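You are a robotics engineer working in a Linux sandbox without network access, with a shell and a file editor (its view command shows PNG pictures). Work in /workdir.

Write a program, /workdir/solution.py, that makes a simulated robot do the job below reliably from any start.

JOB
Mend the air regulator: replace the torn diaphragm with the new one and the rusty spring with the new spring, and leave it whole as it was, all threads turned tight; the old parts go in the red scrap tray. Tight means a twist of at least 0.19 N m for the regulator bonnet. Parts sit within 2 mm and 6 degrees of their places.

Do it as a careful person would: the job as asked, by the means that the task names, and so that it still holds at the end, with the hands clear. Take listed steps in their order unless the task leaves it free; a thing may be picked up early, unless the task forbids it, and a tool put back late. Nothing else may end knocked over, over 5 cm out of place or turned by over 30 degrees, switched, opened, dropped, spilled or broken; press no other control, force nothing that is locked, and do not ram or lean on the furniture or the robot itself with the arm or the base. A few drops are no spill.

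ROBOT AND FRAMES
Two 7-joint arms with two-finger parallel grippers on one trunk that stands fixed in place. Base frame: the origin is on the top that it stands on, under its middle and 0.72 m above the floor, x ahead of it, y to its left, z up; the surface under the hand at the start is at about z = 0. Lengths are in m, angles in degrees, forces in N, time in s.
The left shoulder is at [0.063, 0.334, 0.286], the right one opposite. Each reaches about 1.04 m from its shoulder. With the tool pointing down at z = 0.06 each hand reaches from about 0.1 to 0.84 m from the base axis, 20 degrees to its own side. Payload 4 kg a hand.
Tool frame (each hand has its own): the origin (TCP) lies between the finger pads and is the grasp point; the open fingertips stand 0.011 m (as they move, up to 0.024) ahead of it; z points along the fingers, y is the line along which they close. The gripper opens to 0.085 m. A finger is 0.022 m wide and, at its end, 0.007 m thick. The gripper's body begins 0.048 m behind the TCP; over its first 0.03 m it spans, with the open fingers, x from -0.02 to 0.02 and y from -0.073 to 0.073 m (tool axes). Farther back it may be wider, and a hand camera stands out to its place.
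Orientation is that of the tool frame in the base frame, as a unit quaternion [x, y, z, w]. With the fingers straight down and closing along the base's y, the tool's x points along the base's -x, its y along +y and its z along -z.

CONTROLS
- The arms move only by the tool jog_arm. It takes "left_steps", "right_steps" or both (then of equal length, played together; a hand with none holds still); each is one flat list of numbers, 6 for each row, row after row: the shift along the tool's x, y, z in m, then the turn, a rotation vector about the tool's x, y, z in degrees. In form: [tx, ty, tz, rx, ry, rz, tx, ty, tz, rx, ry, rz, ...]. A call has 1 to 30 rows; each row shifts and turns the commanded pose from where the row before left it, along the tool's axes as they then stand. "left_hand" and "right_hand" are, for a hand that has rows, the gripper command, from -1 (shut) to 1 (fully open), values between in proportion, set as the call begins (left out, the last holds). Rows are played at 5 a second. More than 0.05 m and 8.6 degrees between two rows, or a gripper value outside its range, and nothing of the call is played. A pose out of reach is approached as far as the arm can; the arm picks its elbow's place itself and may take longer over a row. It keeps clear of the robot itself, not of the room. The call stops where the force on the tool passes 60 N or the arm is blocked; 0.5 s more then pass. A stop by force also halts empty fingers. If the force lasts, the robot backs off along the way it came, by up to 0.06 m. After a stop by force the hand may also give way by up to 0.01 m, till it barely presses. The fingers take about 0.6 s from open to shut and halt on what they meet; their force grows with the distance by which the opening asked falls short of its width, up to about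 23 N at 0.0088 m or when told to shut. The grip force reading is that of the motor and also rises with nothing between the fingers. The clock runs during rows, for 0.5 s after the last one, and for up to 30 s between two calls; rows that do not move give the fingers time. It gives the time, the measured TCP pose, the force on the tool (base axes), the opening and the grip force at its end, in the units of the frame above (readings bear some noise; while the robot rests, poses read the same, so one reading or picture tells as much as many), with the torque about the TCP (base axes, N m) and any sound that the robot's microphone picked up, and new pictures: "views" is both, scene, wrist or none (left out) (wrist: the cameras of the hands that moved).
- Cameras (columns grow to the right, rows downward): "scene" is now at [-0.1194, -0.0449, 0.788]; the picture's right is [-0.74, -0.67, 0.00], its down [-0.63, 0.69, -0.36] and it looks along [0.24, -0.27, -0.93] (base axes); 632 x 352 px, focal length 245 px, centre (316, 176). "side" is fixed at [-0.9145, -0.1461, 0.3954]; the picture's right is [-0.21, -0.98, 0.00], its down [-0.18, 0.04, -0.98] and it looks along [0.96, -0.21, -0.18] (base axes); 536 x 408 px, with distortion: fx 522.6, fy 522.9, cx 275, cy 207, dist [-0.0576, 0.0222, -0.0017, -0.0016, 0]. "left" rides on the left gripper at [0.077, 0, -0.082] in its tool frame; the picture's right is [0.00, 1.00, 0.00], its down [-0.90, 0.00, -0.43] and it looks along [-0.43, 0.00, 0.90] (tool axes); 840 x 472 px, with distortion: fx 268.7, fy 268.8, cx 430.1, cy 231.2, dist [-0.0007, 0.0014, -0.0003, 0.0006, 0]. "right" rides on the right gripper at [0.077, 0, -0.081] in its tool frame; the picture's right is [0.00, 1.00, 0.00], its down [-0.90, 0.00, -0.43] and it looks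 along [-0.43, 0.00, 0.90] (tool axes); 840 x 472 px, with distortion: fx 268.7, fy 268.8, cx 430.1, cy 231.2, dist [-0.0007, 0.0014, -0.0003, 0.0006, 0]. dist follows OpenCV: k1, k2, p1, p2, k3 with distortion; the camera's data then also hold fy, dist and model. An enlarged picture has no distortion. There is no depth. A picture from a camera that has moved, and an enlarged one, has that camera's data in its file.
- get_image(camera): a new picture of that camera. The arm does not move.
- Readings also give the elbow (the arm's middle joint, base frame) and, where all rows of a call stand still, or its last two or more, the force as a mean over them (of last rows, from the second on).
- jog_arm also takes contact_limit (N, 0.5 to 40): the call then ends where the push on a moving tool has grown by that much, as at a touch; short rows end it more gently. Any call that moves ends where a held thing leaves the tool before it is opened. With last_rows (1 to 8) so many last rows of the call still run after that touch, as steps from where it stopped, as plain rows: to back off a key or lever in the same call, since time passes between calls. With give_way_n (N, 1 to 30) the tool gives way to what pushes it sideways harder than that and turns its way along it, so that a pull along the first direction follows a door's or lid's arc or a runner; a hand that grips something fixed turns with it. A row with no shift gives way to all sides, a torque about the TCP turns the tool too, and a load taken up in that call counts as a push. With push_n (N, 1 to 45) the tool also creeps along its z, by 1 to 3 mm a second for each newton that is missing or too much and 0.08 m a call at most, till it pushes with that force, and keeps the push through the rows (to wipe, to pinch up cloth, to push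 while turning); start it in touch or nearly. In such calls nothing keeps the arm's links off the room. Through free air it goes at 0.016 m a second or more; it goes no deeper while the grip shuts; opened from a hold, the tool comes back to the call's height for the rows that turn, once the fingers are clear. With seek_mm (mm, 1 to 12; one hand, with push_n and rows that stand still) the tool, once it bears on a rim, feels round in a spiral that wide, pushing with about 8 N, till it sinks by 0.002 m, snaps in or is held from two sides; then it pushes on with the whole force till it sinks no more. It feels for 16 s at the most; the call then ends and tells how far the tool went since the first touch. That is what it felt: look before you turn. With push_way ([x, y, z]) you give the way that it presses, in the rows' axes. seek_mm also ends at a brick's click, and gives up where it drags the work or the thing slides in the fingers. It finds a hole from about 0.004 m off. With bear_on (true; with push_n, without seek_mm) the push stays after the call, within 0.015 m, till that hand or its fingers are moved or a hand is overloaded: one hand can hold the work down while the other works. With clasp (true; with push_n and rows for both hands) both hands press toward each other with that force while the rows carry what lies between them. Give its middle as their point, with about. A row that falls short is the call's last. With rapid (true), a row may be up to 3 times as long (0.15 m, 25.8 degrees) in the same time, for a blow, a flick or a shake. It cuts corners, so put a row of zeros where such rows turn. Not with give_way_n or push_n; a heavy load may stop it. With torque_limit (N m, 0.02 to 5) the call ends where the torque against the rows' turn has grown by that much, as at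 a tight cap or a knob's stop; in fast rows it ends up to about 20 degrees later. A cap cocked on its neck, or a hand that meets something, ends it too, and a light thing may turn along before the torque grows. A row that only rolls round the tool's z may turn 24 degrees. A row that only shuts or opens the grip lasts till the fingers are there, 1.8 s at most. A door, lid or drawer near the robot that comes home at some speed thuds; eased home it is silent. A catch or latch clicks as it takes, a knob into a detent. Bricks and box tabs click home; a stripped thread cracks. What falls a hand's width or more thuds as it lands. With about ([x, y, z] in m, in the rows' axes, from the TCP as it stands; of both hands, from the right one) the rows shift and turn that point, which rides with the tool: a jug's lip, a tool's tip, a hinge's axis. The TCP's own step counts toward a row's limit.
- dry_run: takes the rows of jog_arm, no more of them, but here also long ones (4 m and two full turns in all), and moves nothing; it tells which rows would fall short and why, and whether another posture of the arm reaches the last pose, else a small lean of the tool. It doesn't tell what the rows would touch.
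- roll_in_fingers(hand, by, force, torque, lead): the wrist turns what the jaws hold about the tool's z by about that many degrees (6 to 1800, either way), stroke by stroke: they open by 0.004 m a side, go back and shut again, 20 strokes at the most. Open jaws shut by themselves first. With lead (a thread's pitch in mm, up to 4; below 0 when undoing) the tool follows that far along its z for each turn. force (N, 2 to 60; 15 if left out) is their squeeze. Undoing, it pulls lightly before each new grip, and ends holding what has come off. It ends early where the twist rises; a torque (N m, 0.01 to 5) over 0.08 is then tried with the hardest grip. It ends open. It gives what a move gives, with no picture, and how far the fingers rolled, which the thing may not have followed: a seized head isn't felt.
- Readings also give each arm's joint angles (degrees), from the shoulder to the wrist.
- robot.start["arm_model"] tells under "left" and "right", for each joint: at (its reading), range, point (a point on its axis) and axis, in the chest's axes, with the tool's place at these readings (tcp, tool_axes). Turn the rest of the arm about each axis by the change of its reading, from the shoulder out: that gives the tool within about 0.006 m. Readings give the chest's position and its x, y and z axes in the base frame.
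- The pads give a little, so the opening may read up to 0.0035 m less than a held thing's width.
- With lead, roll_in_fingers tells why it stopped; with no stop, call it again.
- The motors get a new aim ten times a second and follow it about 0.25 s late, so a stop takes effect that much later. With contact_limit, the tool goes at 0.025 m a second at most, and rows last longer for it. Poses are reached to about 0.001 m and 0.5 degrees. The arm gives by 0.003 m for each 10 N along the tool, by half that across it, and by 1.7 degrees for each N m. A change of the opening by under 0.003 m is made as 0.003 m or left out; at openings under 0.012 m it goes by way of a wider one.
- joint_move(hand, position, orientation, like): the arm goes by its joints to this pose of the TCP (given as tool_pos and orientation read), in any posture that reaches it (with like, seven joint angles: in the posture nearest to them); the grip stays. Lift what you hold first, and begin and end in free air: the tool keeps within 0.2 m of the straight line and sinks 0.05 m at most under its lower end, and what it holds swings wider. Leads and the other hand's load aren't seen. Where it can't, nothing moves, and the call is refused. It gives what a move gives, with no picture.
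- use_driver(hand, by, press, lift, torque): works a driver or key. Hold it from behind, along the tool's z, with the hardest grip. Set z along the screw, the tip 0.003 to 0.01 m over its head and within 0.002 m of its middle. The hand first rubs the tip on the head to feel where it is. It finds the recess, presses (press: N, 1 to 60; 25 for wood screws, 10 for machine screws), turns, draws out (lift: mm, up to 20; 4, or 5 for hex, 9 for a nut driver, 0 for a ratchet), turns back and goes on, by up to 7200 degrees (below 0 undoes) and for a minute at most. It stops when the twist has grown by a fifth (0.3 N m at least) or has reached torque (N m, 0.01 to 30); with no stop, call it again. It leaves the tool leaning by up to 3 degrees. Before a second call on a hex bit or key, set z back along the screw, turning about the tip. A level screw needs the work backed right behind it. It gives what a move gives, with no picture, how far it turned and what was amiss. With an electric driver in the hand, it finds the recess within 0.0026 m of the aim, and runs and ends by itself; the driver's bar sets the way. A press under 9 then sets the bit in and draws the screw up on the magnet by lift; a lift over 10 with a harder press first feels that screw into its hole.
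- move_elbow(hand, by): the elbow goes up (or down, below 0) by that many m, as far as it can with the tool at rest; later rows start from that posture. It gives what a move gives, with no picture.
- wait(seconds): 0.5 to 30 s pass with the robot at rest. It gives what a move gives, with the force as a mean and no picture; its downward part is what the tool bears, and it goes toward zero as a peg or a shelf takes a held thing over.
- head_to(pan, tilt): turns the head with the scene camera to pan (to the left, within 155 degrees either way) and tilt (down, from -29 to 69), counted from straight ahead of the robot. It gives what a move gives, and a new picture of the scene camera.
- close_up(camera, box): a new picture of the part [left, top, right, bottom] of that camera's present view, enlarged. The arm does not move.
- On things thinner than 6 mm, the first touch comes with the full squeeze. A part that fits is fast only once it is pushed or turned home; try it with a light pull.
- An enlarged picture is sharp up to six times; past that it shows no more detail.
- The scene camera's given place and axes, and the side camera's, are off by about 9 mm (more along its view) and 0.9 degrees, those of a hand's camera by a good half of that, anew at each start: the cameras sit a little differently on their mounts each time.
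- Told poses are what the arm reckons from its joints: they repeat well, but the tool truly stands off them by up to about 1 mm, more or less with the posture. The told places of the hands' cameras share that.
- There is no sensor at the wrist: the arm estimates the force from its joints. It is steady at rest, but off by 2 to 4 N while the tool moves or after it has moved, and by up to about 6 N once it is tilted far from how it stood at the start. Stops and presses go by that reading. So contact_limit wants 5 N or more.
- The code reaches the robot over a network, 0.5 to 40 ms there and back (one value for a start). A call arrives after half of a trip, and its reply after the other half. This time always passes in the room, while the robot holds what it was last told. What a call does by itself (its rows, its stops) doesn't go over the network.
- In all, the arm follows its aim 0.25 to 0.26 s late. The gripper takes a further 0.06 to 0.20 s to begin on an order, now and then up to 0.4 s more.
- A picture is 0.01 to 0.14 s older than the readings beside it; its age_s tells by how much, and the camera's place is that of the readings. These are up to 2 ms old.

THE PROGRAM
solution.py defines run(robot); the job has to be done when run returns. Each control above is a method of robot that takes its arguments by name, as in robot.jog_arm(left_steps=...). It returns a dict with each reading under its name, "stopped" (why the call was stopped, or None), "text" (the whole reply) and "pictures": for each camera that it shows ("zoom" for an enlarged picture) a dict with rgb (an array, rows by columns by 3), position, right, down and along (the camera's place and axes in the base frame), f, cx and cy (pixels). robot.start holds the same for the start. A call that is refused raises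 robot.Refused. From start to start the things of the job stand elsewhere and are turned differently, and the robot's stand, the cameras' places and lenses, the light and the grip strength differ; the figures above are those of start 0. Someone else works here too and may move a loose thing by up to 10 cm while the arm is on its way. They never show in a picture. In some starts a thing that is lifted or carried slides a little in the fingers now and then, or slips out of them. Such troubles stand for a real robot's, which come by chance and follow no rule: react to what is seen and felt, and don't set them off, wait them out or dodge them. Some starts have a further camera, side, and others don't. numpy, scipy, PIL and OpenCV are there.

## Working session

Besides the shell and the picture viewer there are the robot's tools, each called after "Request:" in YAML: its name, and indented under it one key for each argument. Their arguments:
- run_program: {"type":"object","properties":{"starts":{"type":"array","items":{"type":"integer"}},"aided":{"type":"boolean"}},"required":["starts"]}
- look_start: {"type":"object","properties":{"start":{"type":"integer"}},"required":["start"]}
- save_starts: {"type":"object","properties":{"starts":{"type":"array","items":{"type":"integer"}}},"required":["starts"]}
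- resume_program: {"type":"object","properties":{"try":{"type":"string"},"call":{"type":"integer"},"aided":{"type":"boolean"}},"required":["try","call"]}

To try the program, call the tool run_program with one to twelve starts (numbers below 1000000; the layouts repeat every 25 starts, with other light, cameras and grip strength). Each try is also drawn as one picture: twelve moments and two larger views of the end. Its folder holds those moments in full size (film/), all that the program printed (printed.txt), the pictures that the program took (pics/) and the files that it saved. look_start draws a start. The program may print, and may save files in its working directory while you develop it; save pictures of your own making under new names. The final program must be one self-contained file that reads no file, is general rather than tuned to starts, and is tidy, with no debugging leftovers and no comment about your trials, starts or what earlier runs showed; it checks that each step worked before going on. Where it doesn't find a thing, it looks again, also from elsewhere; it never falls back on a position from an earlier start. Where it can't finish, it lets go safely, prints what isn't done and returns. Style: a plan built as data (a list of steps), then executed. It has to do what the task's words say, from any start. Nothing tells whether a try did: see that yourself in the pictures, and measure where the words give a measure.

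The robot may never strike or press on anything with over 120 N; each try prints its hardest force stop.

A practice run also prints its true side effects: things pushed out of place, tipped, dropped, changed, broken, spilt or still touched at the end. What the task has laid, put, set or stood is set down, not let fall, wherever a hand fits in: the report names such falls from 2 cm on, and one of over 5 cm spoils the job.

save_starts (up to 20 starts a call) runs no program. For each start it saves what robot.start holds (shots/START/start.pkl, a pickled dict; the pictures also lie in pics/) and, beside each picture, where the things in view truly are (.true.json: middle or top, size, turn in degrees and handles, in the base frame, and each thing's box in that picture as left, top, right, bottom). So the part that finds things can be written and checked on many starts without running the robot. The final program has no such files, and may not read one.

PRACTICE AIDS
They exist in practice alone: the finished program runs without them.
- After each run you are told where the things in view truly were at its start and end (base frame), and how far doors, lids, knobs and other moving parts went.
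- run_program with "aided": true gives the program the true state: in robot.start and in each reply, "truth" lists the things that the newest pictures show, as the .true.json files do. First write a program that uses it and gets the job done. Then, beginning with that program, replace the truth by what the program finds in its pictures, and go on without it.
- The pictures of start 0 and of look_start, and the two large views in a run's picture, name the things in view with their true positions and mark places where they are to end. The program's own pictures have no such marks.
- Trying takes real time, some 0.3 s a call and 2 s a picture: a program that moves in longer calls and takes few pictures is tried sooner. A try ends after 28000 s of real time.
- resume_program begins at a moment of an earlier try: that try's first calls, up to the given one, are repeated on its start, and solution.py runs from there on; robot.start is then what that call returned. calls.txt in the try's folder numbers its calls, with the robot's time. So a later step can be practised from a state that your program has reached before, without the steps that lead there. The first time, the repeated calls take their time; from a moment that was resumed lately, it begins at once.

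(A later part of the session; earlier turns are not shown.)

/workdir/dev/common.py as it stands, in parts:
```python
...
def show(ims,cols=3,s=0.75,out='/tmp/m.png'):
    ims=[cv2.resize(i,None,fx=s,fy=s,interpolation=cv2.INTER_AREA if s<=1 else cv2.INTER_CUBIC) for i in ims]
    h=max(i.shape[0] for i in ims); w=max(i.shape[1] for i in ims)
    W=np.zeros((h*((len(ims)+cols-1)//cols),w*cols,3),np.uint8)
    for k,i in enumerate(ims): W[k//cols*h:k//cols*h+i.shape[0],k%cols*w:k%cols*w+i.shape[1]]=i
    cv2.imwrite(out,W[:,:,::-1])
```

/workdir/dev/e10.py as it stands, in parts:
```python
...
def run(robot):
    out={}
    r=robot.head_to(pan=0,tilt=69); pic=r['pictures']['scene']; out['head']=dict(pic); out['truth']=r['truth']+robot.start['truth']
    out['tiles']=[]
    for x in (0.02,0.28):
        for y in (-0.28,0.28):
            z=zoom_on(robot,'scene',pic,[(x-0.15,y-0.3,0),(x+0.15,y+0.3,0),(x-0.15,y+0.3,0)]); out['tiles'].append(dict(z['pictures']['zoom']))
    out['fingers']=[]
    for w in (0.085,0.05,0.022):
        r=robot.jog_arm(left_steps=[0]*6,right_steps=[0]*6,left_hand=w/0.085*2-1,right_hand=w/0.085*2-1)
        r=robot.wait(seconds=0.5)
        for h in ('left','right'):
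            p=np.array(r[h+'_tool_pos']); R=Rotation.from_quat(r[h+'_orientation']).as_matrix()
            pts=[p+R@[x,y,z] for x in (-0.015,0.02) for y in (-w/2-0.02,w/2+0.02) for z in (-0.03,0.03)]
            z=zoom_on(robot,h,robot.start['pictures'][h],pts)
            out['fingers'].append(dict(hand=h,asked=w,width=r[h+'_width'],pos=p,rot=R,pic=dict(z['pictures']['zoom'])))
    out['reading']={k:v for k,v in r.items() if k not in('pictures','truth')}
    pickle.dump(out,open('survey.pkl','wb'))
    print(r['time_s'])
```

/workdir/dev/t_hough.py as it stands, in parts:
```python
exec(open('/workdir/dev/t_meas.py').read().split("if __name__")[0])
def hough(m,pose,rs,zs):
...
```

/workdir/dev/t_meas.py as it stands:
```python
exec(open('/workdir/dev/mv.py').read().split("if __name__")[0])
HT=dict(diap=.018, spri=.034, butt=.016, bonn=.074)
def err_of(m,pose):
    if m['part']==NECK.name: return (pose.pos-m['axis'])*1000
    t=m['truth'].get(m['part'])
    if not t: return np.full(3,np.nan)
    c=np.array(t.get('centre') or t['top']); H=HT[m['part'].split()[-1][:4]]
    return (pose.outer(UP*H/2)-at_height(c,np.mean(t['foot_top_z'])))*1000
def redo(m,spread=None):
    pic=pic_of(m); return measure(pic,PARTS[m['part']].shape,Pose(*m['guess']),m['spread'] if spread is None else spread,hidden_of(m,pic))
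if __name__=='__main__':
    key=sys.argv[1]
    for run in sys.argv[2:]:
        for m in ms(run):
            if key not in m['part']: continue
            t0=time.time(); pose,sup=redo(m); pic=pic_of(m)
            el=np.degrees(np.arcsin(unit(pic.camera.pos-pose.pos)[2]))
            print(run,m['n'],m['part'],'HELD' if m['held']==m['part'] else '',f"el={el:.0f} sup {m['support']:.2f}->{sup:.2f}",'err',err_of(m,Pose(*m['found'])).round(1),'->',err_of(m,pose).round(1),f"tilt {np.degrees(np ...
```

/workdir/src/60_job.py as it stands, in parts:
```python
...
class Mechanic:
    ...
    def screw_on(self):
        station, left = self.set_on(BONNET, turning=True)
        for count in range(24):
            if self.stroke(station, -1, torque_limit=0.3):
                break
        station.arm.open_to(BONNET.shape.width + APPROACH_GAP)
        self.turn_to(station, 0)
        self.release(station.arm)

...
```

View /tmp/m.png

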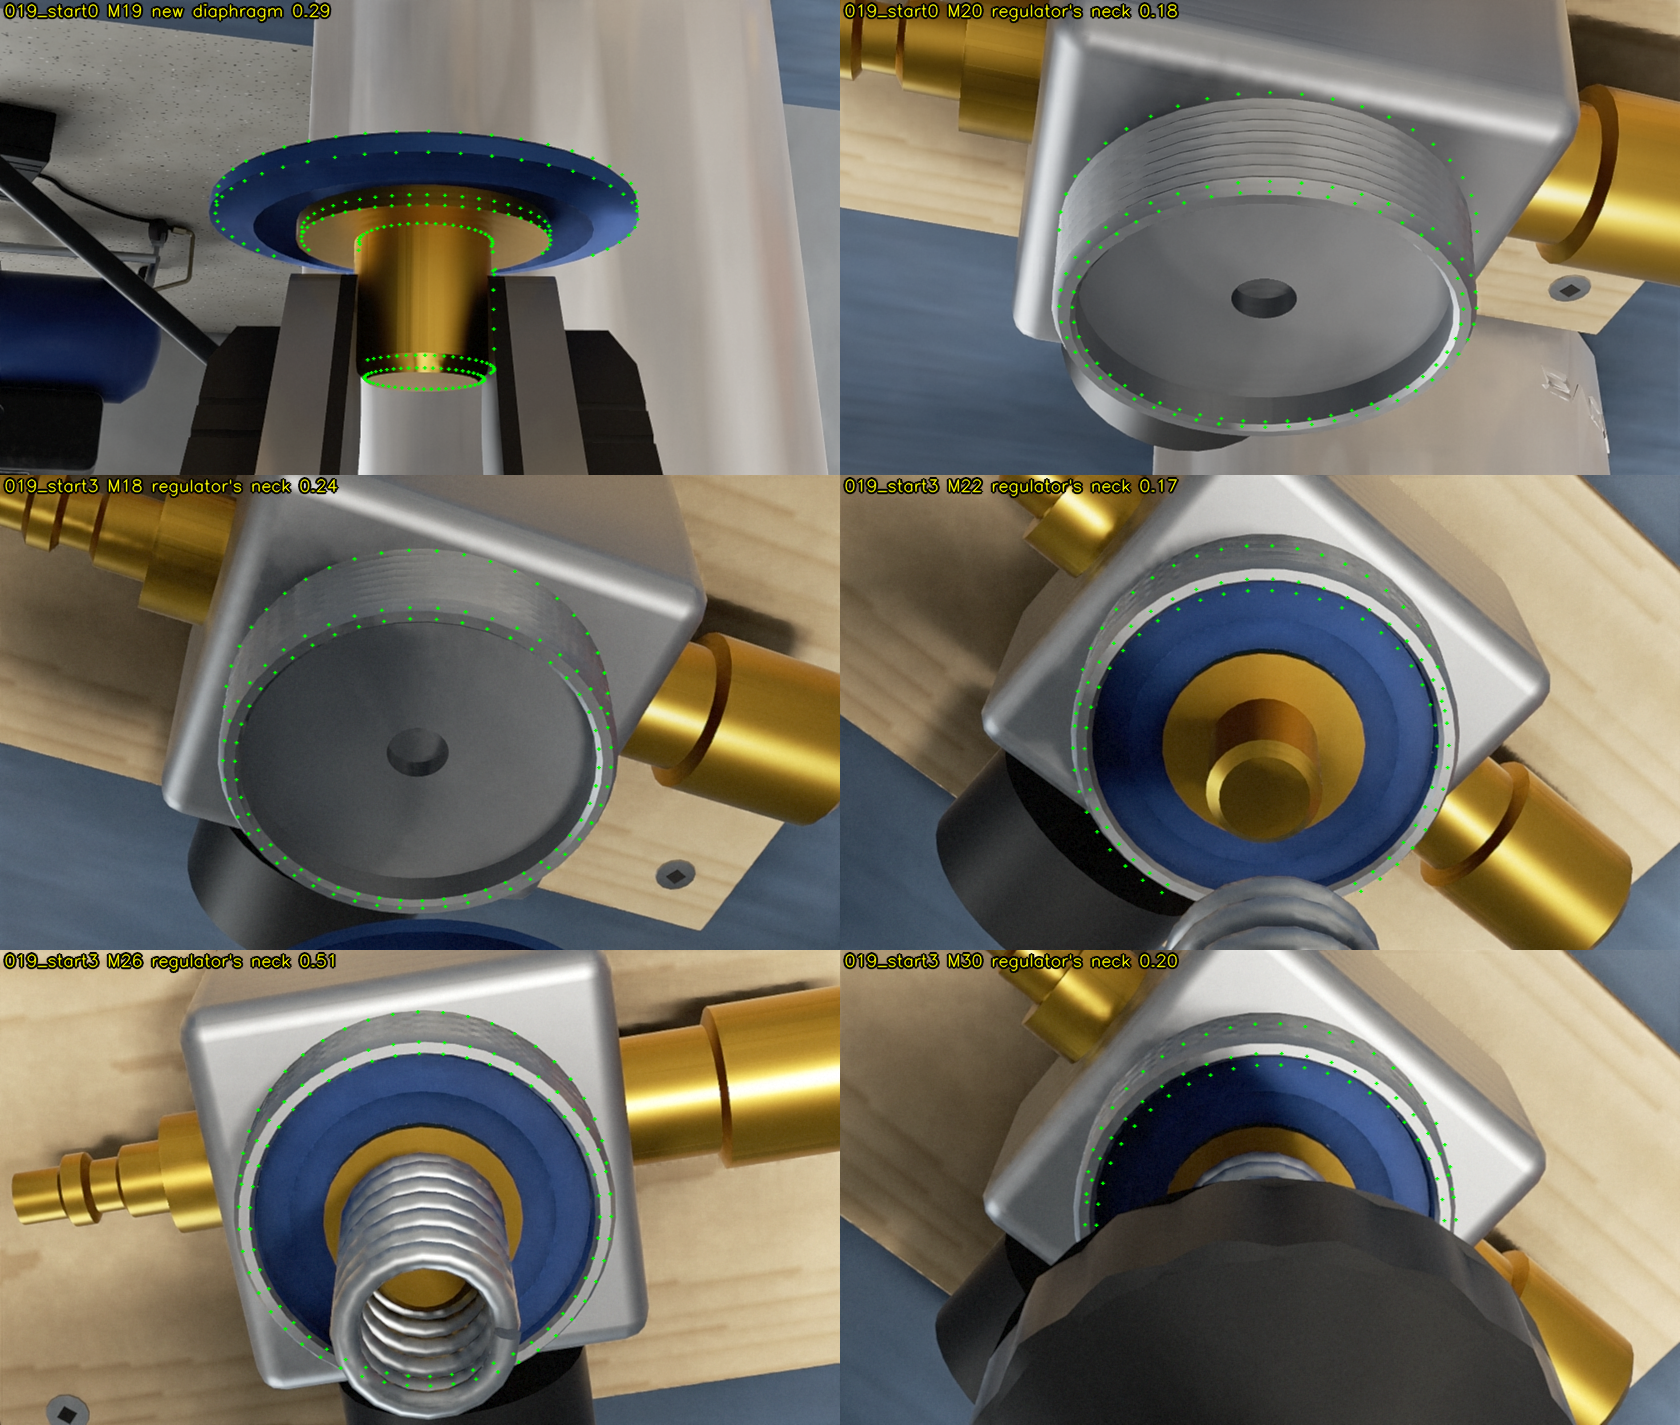

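View /tmp/h_bonnet.png

```text
The path /tmp/h_bonnet.png does not exist. Please provide a valid path.
```

```bash
cd /workdir && sed -i 's/split("if __name__")/split("\\nif __na"+"me__")/' dev/t_meas.py dev/t_hough.py && R="019_start0 019_start3 019_start9 019_start17"; for k in neck:0.25 diaphragm:0.28 button:0.3 bonnet:0.25; do echo $k; python dev/t_hough.py ${k%:*} ${k#*:} $R; done; python - <<'EOF'
exec(open('/workdir/dev/common.py').read())
a=[cv2.imread(f'/tmp/h_{k}.png')[:,:,::-1] for k in ('neck','diaphragm','button')]
show(a,2,0.7)
EOF
```

```text
neck:0.25
r=25.2 z=-1.2 0.45 n=36
r=22.8 z=5.2 0.33 n=36
r=4.0 z=5.8 0.34 n=54
r=23.2 z=6.4 0.32 n=36
r=22.4 z=8.4 0.48 n=37
r=22.6 z=9.8 0.50 n=61
r=13.2 z=10.4 0.40 n=61
r=23.0 z=11.0 0.56 n=61
r=24.4 z=11.0 0.49 n=61
4 pictures
diaphragm:0.28
r=21.8 z=0.0 0.44 n=36
r=13.0 z=2.0 0.48 n=40
r=22.0 z=2.0 0.40 n=61
r=17.6 z=3.0 0.35 n=58
r=7.0 z=4.0 0.40 n=39
r=13.0 z=4.0 0.62 n=52
r=7.0 z=16.6 0.52 n=57
r=5.6 z=18.0 0.52 n=71
23 pictures
button:0.3
r=7.6 z=1.6 0.59 n=2
r=10.6 z=5.2 0.65 n=18
r=11.0 z=6.0 0.63 n=36
r=11.0 z=14.6 0.52 n=68
11 pictures
bonnet:0.25
r=28.8 z=0.0 0.59 n=30
r=28.6 z=14.0 0.42 n=49
r=17.6 z=28.0 0.42 n=35
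r=16.0 z=60.2 0.46 n=70
r=6.8 z=64.6 0.61 n=42
r=4.0 z=65.4 0.45 n=42
r=4.0 z=72.4 0.40 n=71
r=3.0 z=74.0 0.51 n=72
24 pictures
```

View /tmp/m.png

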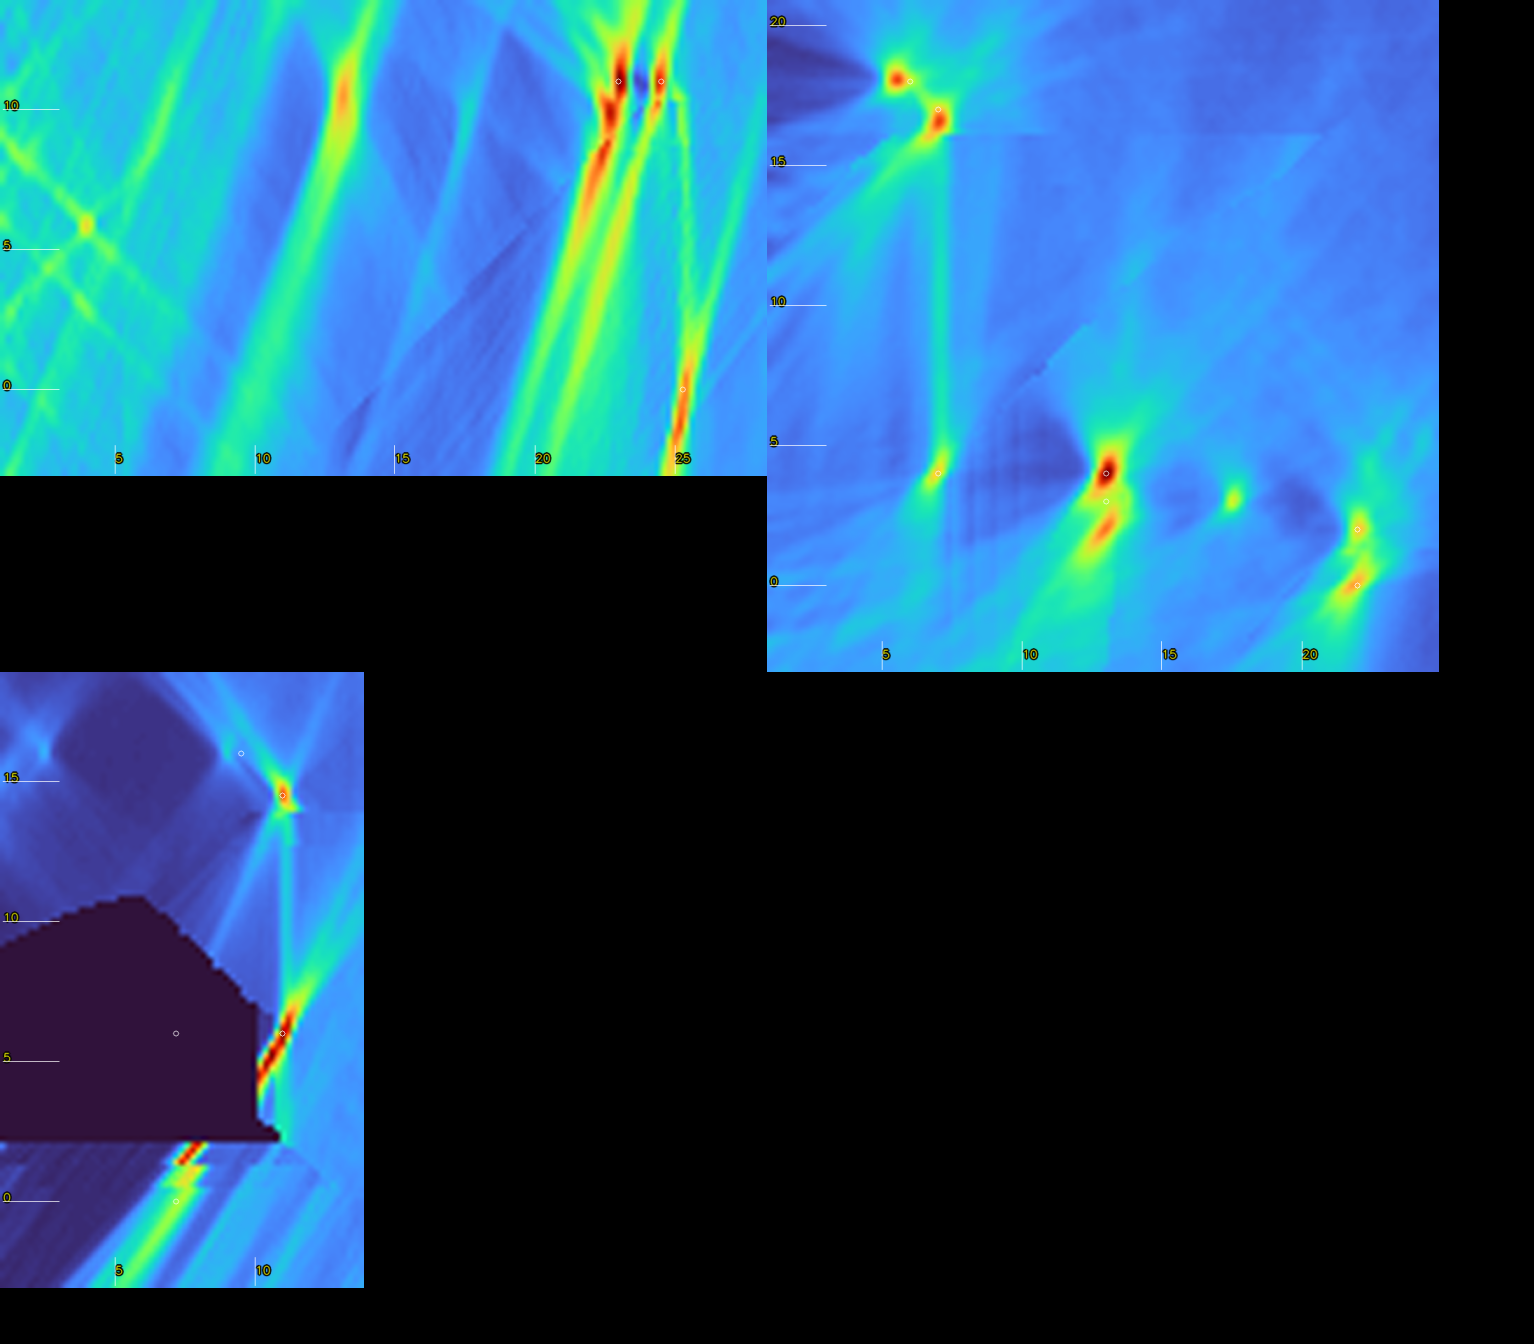

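View /tmp/h_bonnet.png

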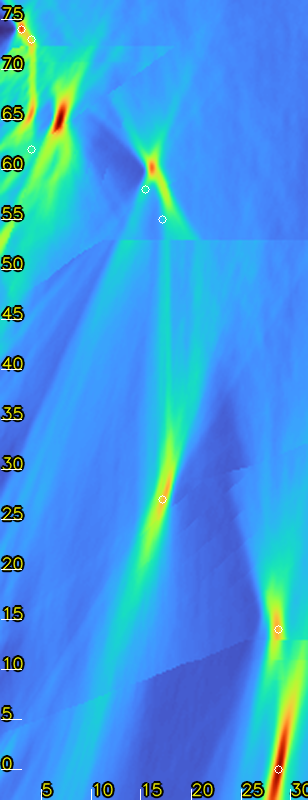

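```bash
cd /workdir && sed -n '/M29 /,$p' runs/019_start3/printed.txt | cut -c1-215 | sed 's/jog_a r //; s/right_hand/h/; s/torque_limit/tl/' | head -90
```

```text
  M29 regulator bonnet HELD sup=0.24 ok pos=[0.1197 0.1851 0.1277] tilt=0.6 moved=[0.6 0.4 3. ] err=[1.  1.4 3.7] truth=[0.119, 0.184, 0.161] z[0.124, 0.198] yaw30.0 tilt0 @326 cpu=0.1
  M30 regulator's neck sup=0.20 ok pos=[0.1191 0.1833 0.0557] tilt=0.0 moved=[-0.8 -1.6  0.1] err=[-0.9 -1.7 -0.3] truth= cpu=0.1
  #207 326.9 n2 {} p=[0.118  0.1823 0.1645] yaw=40.0 tilt=-0.4 F=[-0.1, 0.3, -1.1] T=[-0.03, 0.13, 0.33] w=0.0344 g=23.7
  #208 329.0 n8 {'contact_limit': 10} p=[0.1188 0.1839 0.1322] yaw=40.0 tilt=-0.8 F=[0.6, 1.5, 5.6] T=[0.36, -0.1, 0.17] w=0.0344 g=23.9
  #209 329.8 n1 {} p=[0.1175 0.1815 0.1245] yaw=40.0 tilt=-0.2 F=[-0.1, 1.6, -0.9] T=[0.0, 0.1, -0.12] w=0.0339 g=23.9
  #210 332.0 n20 {'contact_limit': 5} p=[0.1175 0.1821 0.1204] yaw=40.0 tilt=-0.3 F=[-0.5, 1.7, 1.3] T=[-0.07, 0.03, 0.05] w=0.0339 g=23.6 STOP stopped in row 8 (right hand): the force on the tool changed by
  #211 332.9 n1 {'h': 0.042} p=[0.1175 0.182  0.1203] yaw=40.0 tilt=-0.3 F=[-0.5, 1.3, 1.1] T=[-0.09, -0.03, 0.06] w=0.0445 g=0.1
  #212 334.3 n1 {'h': -1.0} p=[0.1171 0.1826 0.1205] yaw=40.1 tilt=-0.4 F=[-2.7, 4.1, 0.0] T=[-0.14, -0.16, 0.06] w=0.0339 g=23.4
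  #213 337.2 n12 {'tl': 0.3} p=[0.1177 0.1874 0.1198] yaw=-55.7 tilt=-0.0 F=[-0.1, 10.1, 0.3] T=[-0.05, 0.17, 0.04] w=0.0339 g=23.4
  #214 338.5 n1 {'h': 0.042} p=[0.1177 0.1873 0.1198] yaw=-55.7 tilt=-0.0 F=[0.1, 1.2, 0.3] T=[-0.12, 0.19, 0.06] w=0.0445 g=0.0
  #215 341.6 n13 {} p=[0.1176 0.1818 0.1197] yaw=40.2 tilt=-0.4 F=[-0.1, 1.4, 0.2] T=[-0.12, 0.0, -0.04] w=0.0445 g=0.0
  #216 342.7 n1 {'h': -1.0} p=[0.1169 0.1824 0.12  ] yaw=40.2 tilt=-0.5 F=[-1.0, 3.7, -0.1] T=[-0.12, 0.03, -0.07] w=0.0344 g=23.6
  #217 346.8 n12 {'tl': 0.3} p=[0.1175 0.1874 0.1196] yaw=-55.4 tilt=-0.1 F=[-0.8, 7.1, -1.1] T=[0.13, 0.07, 0.12] w=0.0344 g=24.3
  #218 348.1 n1 {'h': 0.042} p=[0.1175 0.1874 0.1196] yaw=-55.5 tilt=-0.1 F=[0.3, 0.1, -1.1] T=[0.0, 0.05, 0.08] w=0.0445 g=0.0
  #219 351.2 n13 {} p=[0.1182 0.1816 0.1199] yaw=40.3 tilt=-0.4 F=[1.5, 0.3, 0.3] T=[0.09, 0.32, -0.01] w=0.0445 g=0.1
  #220 352.3 n1 {'h': -1.0} p=[0.1174 0.1828 0.12  ] yaw=40.3 tilt=-0.4 F=[0.4, 2.7, 0.0] T=[0.16, 0.1, 0.1] w=0.0347 g=23.9
  #221 355.2 n12 {'tl': 0.3} p=[0.1176 0.187  0.1198] yaw=-55.8 tilt=-0.0 F=[0.7, 7.6, 0.0] T=[0.08, 0.02, 0.17] w=0.0347 g=23.8
  #222 356.6 n1 {'h': 0.042} p=[0.1176 0.187  0.1197] yaw=-55.8 tilt=-0.0 F=[0.2, 1.0, 0.1] T=[-0.09, -0.04, 0.13] w=0.044 g=0.1
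  #223 359.6 n13 {} p=[0.1177 0.1818 0.1195] yaw=40.4 tilt=-0.5 F=[1.2, 2.0, 0.4] T=[-0.15, 0.36, 0.0] w=0.044 g=0.1
  #224 361.2 n1 {'h': -1.0} p=[0.1172 0.1827 0.1195] yaw=40.2 tilt=-0.5 F=[-1.2, 4.6, 0.3] T=[-0.22, 0.24, -0.08] w=0.0347 g=23.4
  #225 366.8 n13 {'tl': 0.3} p=[0.1179 0.1872 0.119 ] yaw=-55.5 tilt=-0.1 F=[0.2, 6.0, 0.5] T=[0.29, 0.07, 0.17] w=0.0347 g=24.2
  #226 368.1 n1 {'h': 0.042} p=[0.118  0.1872 0.1189] yaw=-55.5 tilt=-0.1 F=[0.6, -0.3, 0.5] T=[0.12, 0.06, 0.11] w=0.0445 g=0.0
  #227 371.2 n13 {} p=[0.1181 0.1815 0.1185] yaw=40.2 tilt=-0.5 F=[0.0, 1.4, 0.7] T=[0.04, 0.2, -0.08] w=0.0445 g=0.0
  #228 372.3 n1 {'h': -1.0} p=[0.1166 0.1823 0.1189] yaw=40.2 tilt=-0.6 F=[-0.5, 3.0, 0.4] T=[0.1, 0.35, 0.08] w=0.0347 g=23.7
  #229 375.4 n13 {'tl': 0.3} p=[0.1174 0.1876 0.1182] yaw=-55.5 tilt=-0.0 F=[-1.2, 8.9, 0.7] T=[0.09, 0.1, 0.11] w=0.0347 g=23.5
  #230 376.9 n1 {'h': 0.042} p=[0.1174 0.1876 0.1181] yaw=-55.5 tilt=-0.1 F=[0.1, 0.4, 1.0] T=[-0.02, 0.08, 0.05] w=0.044 g=0.0
  #231 380.0 n13 {} p=[0.1175 0.1818 0.118 ] yaw=40.2 tilt=-0.5 F=[1.0, 1.8, 0.4] T=[0.02, 0.29, 0.14] w=0.044 g=0.0
  #232 381.6 n1 {'h': -1.0} p=[0.1167 0.1824 0.1183] yaw=40.3 tilt=-0.5 F=[-0.2, 3.8, -0.2] T=[0.13, 0.15, 0.05] w=0.0339 g=25.0
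  #233 384.7 n13 {'tl': 0.3} p=[0.1176 0.1875 0.1179] yaw=-55.5 tilt=-0.0 F=[0.0, 7.8, 1.1] T=[0.14, 0.12, 0.07] w=0.0339 g=23.2
  #234 386.2 n1 {'h': 0.042} p=[0.1176 0.1875 0.1178] yaw=-55.5 tilt=-0.1 F=[1.4, 1.4, 1.2] T=[0.03, 0.14, 0.02] w=0.0445 g=0.0
  #235 389.3 n13 {} p=[0.1185 0.182  0.1176] yaw=40.1 tilt=-0.5 F=[2.0, 1.4, 0.6] T=[-0.13, 0.5, 0.0] w=0.0445 g=0.0
  #236 390.7 n1 {'h': -1.0} p=[0.1169 0.1828 0.118 ] yaw=40.1 tilt=-0.5 F=[0.1, 4.2, 1.2] T=[-0.1, 0.35, 0.01] w=0.0344 g=23.5
  #237 394.6 n13 {'tl': 0.3} p=[0.1178 0.1872 0.1176] yaw=-55.5 tilt=-0.2 F=[1.5, 7.1, 0.8] T=[0.03, 0.25, 0.14] w=0.0339 g=23.9
  #238 396.0 n1 {'h': 0.042} p=[0.1179 0.1872 0.1175] yaw=-55.5 tilt=-0.3 F=[1.2, 1.3, 0.8] T=[-0.05, 0.25, 0.09] w=0.0445 g=0.0
  #239 399.1 n13 {} p=[0.1177 0.1823 0.1172] yaw=40.4 tilt=-0.5 F=[0.7, 1.0, 1.2] T=[0.0, 0.23, 0.07] w=0.0445 g=0.1
  #240 400.0 n1 {'h': -1.0} p=[0.1172 0.1828 0.1173] yaw=40.3 tilt=-0.6 F=[0.2, 3.8, 0.5] T=[0.07, 0.04, 0.08] w=0.0347 g=23.9
  #241 403.1 n13 {'tl': 0.3} p=[0.1179 0.187  0.1172] yaw=-55.5 tilt=-0.0 F=[0.5, 6.3, 0.1] T=[0.03, 0.05, 0.03] w=0.0347 g=23.8
  #242 404.4 n1 {'h': 0.042} p=[0.1179 0.187  0.1171] yaw=-55.5 tilt=-0.1 F=[0.3, 0.1, 0.0] T=[-0.07, 0.04, -0.02] w=0.044 g=0.1
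  #243 407.5 n13 {} p=[0.1173 0.1822 0.1175] yaw=40.2 tilt=-0.4 F=[-1.0, 1.8, 1.2] T=[-0.15, 0.06, 0.01] w=0.044 g=0.0
  #244 408.9 n1 {'h': -1.0} p=[0.1171 0.1827 0.1175] yaw=40.2 tilt=-0.4 F=[-2.2, 4.0, 0.7] T=[-0.05, -0.03, -0.06] w=0.0347 g=24.1
  #245 412.2 n12 {'tl': 0.3} p=[0.1177 0.1873 0.1174] yaw=-55.5 tilt=-0.1 F=[-1.3, 5.8, 0.8] T=[0.23, 0.21, 0.06] w=0.0347 g=23.7
  #246 413.7 n1 {'h': 0.042} p=[0.1177 0.1873 0.1173] yaw=-55.5 tilt=-0.1 F=[0.2, -0.4, 0.8] T=[0.11, 0.23, 0.01] w=0.0445 g=0.0
  #247 416.8 n13 {} p=[0.1171 0.1824 0.1166] yaw=40.2 tilt=-0.6 F=[-0.2, 2.0, -0.7] T=[-0.23, 0.05, 0.14] w=0.0445 g=0.0
  #248 417.9 n1 {'h': -1.0} p=[0.1169 0.1826 0.1168] yaw=40.2 tilt=-0.7 F=[-0.9, 4.1, -0.7] T=[-0.19, 0.0, 0.13] w=0.0347 g=23.6
  #249 421.0 n13 {'tl': 0.3} p=[0.1177 0.1872 0.1166] yaw=-55.7 tilt=-0.0 F=[-0.9, 7.6, -0.7] T=[0.14, 0.06, 0.1] w=0.0347 g=24.2
  #250 422.5 n1 {'h': 0.042} p=[0.1178 0.1872 0.1165] yaw=-55.7 tilt=-0.0 F=[-0.5, 1.3, -0.6] T=[0.03, 0.04, 0.06] w=0.044 g=0.1
  #251 425.6 n13 {} p=[0.1182 0.1823 0.116 ] yaw=40.2 tilt=-0.4 F=[0.5, 0.0, 0.3] T=[0.07, 0.36, 0.03] w=0.044 g=0.1
  #252 427.2 n1 {'h': -1.0} p=[0.1172 0.1825 0.1163] yaw=40.3 tilt=-0.4 F=[0.2, 2.5, 0.3] T=[0.11, 0.37, 0.04] w=0.0344 g=23.6
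  #253 430.7 n13 {'tl': 0.3} p=[0.118  0.1872 0.1157] yaw=-55.4 tilt=-0.1 F=[0.9, 7.1, -0.3] T=[0.26, 0.09, 0.17] w=0.0344 g=24.1
  #254 432.1 n1 {'h': 0.042} p=[0.1181 0.1871 0.1155] yaw=-55.7 tilt=-0.1 F=[0.6, 0.4, -0.8] T=[0.2, 0.14, 0.15] w=0.0445 g=0.1
  #255 435.2 n13 {} p=[0.1182 0.1818 0.1161] yaw=40.3 tilt=-0.4 F=[0.6, 0.3, 1.7] T=[0.09, 0.19, 0.11] w=0.0445 g=0.1
  #256 436.1 n1 {'h': -1.0} p=[0.1168 0.1826 0.1161] yaw=40.3 tilt=-0.4 F=[-1.9, 2.3, 0.9] T=[0.09, 0.02, 0.08] w=0.0339 g=23.7
  #257 437.6 n13 {'tl': 0.3} p=[0.1159 0.1834 0.1159] yaw=16.8 tilt=-0.4 F=[0.4, 1.8, -0.7] T=[0.13, 0.14, -0.28] w=0.0336 g=23.6 STOP stopped in row 4 (right hand): the torque grew by the amount a
  #258 438.5 n1 {'h': 0.042} p=[0.1159 0.1833 0.1158] yaw=17.2 tilt=-0.4 F=[1.0, 0.7, -0.5] T=[0.16, 0.2, 0.04] w=0.0445 g=0.0
  #259 439.6 n3 {} p=[0.1163 0.183  0.1159] yaw=40.3 tilt=-0.5 F=[-0.3, 1.8, 0.8] T=[-0.1, 0.21, 0.14] w=0.0445 g=0.0
  #260 440.3 n1 {'h': 0.042} p=[0.1162 0.1829 0.1158] yaw=40.1 tilt=-0.5 F=[-0.3, 2.0, 0.8] T=[-0.12, 0.2, 0.11] w=0.0445 g=0.1
  #261 442.2 n7 {} p=[0.1158 0.1825 0.1843] yaw=40.1 tilt=-0.5 F=[-0.1, 1.3, -0.4] T=[0.09, 0.18, -0.24] w=0.0445 g=0.0
Done: screw the bonnet on tight.
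  #262 445.6 joint r n1 {} p=[ 0.5092 -0.2591  0.3356] yaw=-58.9 tilt=-20.4 F=[-2.4, 0.6, 0.5] T=[0.15, -0.11, 0.03] w=0.0445 g=0.1 q=[23.6, 16.3, 1.7, 85.4, 20.3, 75.9, -85.6]
Done: take the hands away.
END new diaphragm [0.12, 0.185, 0.072] z[0.063, 0.081] yaw18.0 tilt0 @446
END new spring [0.12, 0.185, 0.084] z[0.067, 0.101] yaw-98.0 tilt0 @446
END regulator bonnet [0.12, 0.185, 0.094] z[0.057, 0.131] yaw32.0 tilt0 @446
Traceback (most recent call last):
  File "solution.py", line 1348, in run
    for n in LOG['truth']: print('END', n, _tr(n))
                                           ~~~^^^
  File "solution.py", line 1304, in _tr
    return t and f"{t.get('centre') or t.get('top')} z{t['foot_top_z']} yaw{t['yaw']} tilt{t['tilt']} @{t['t']:.0f}"
                                                       ~^^^^^^^^^^^^^^
KeyError: 'foot_top_z'
```

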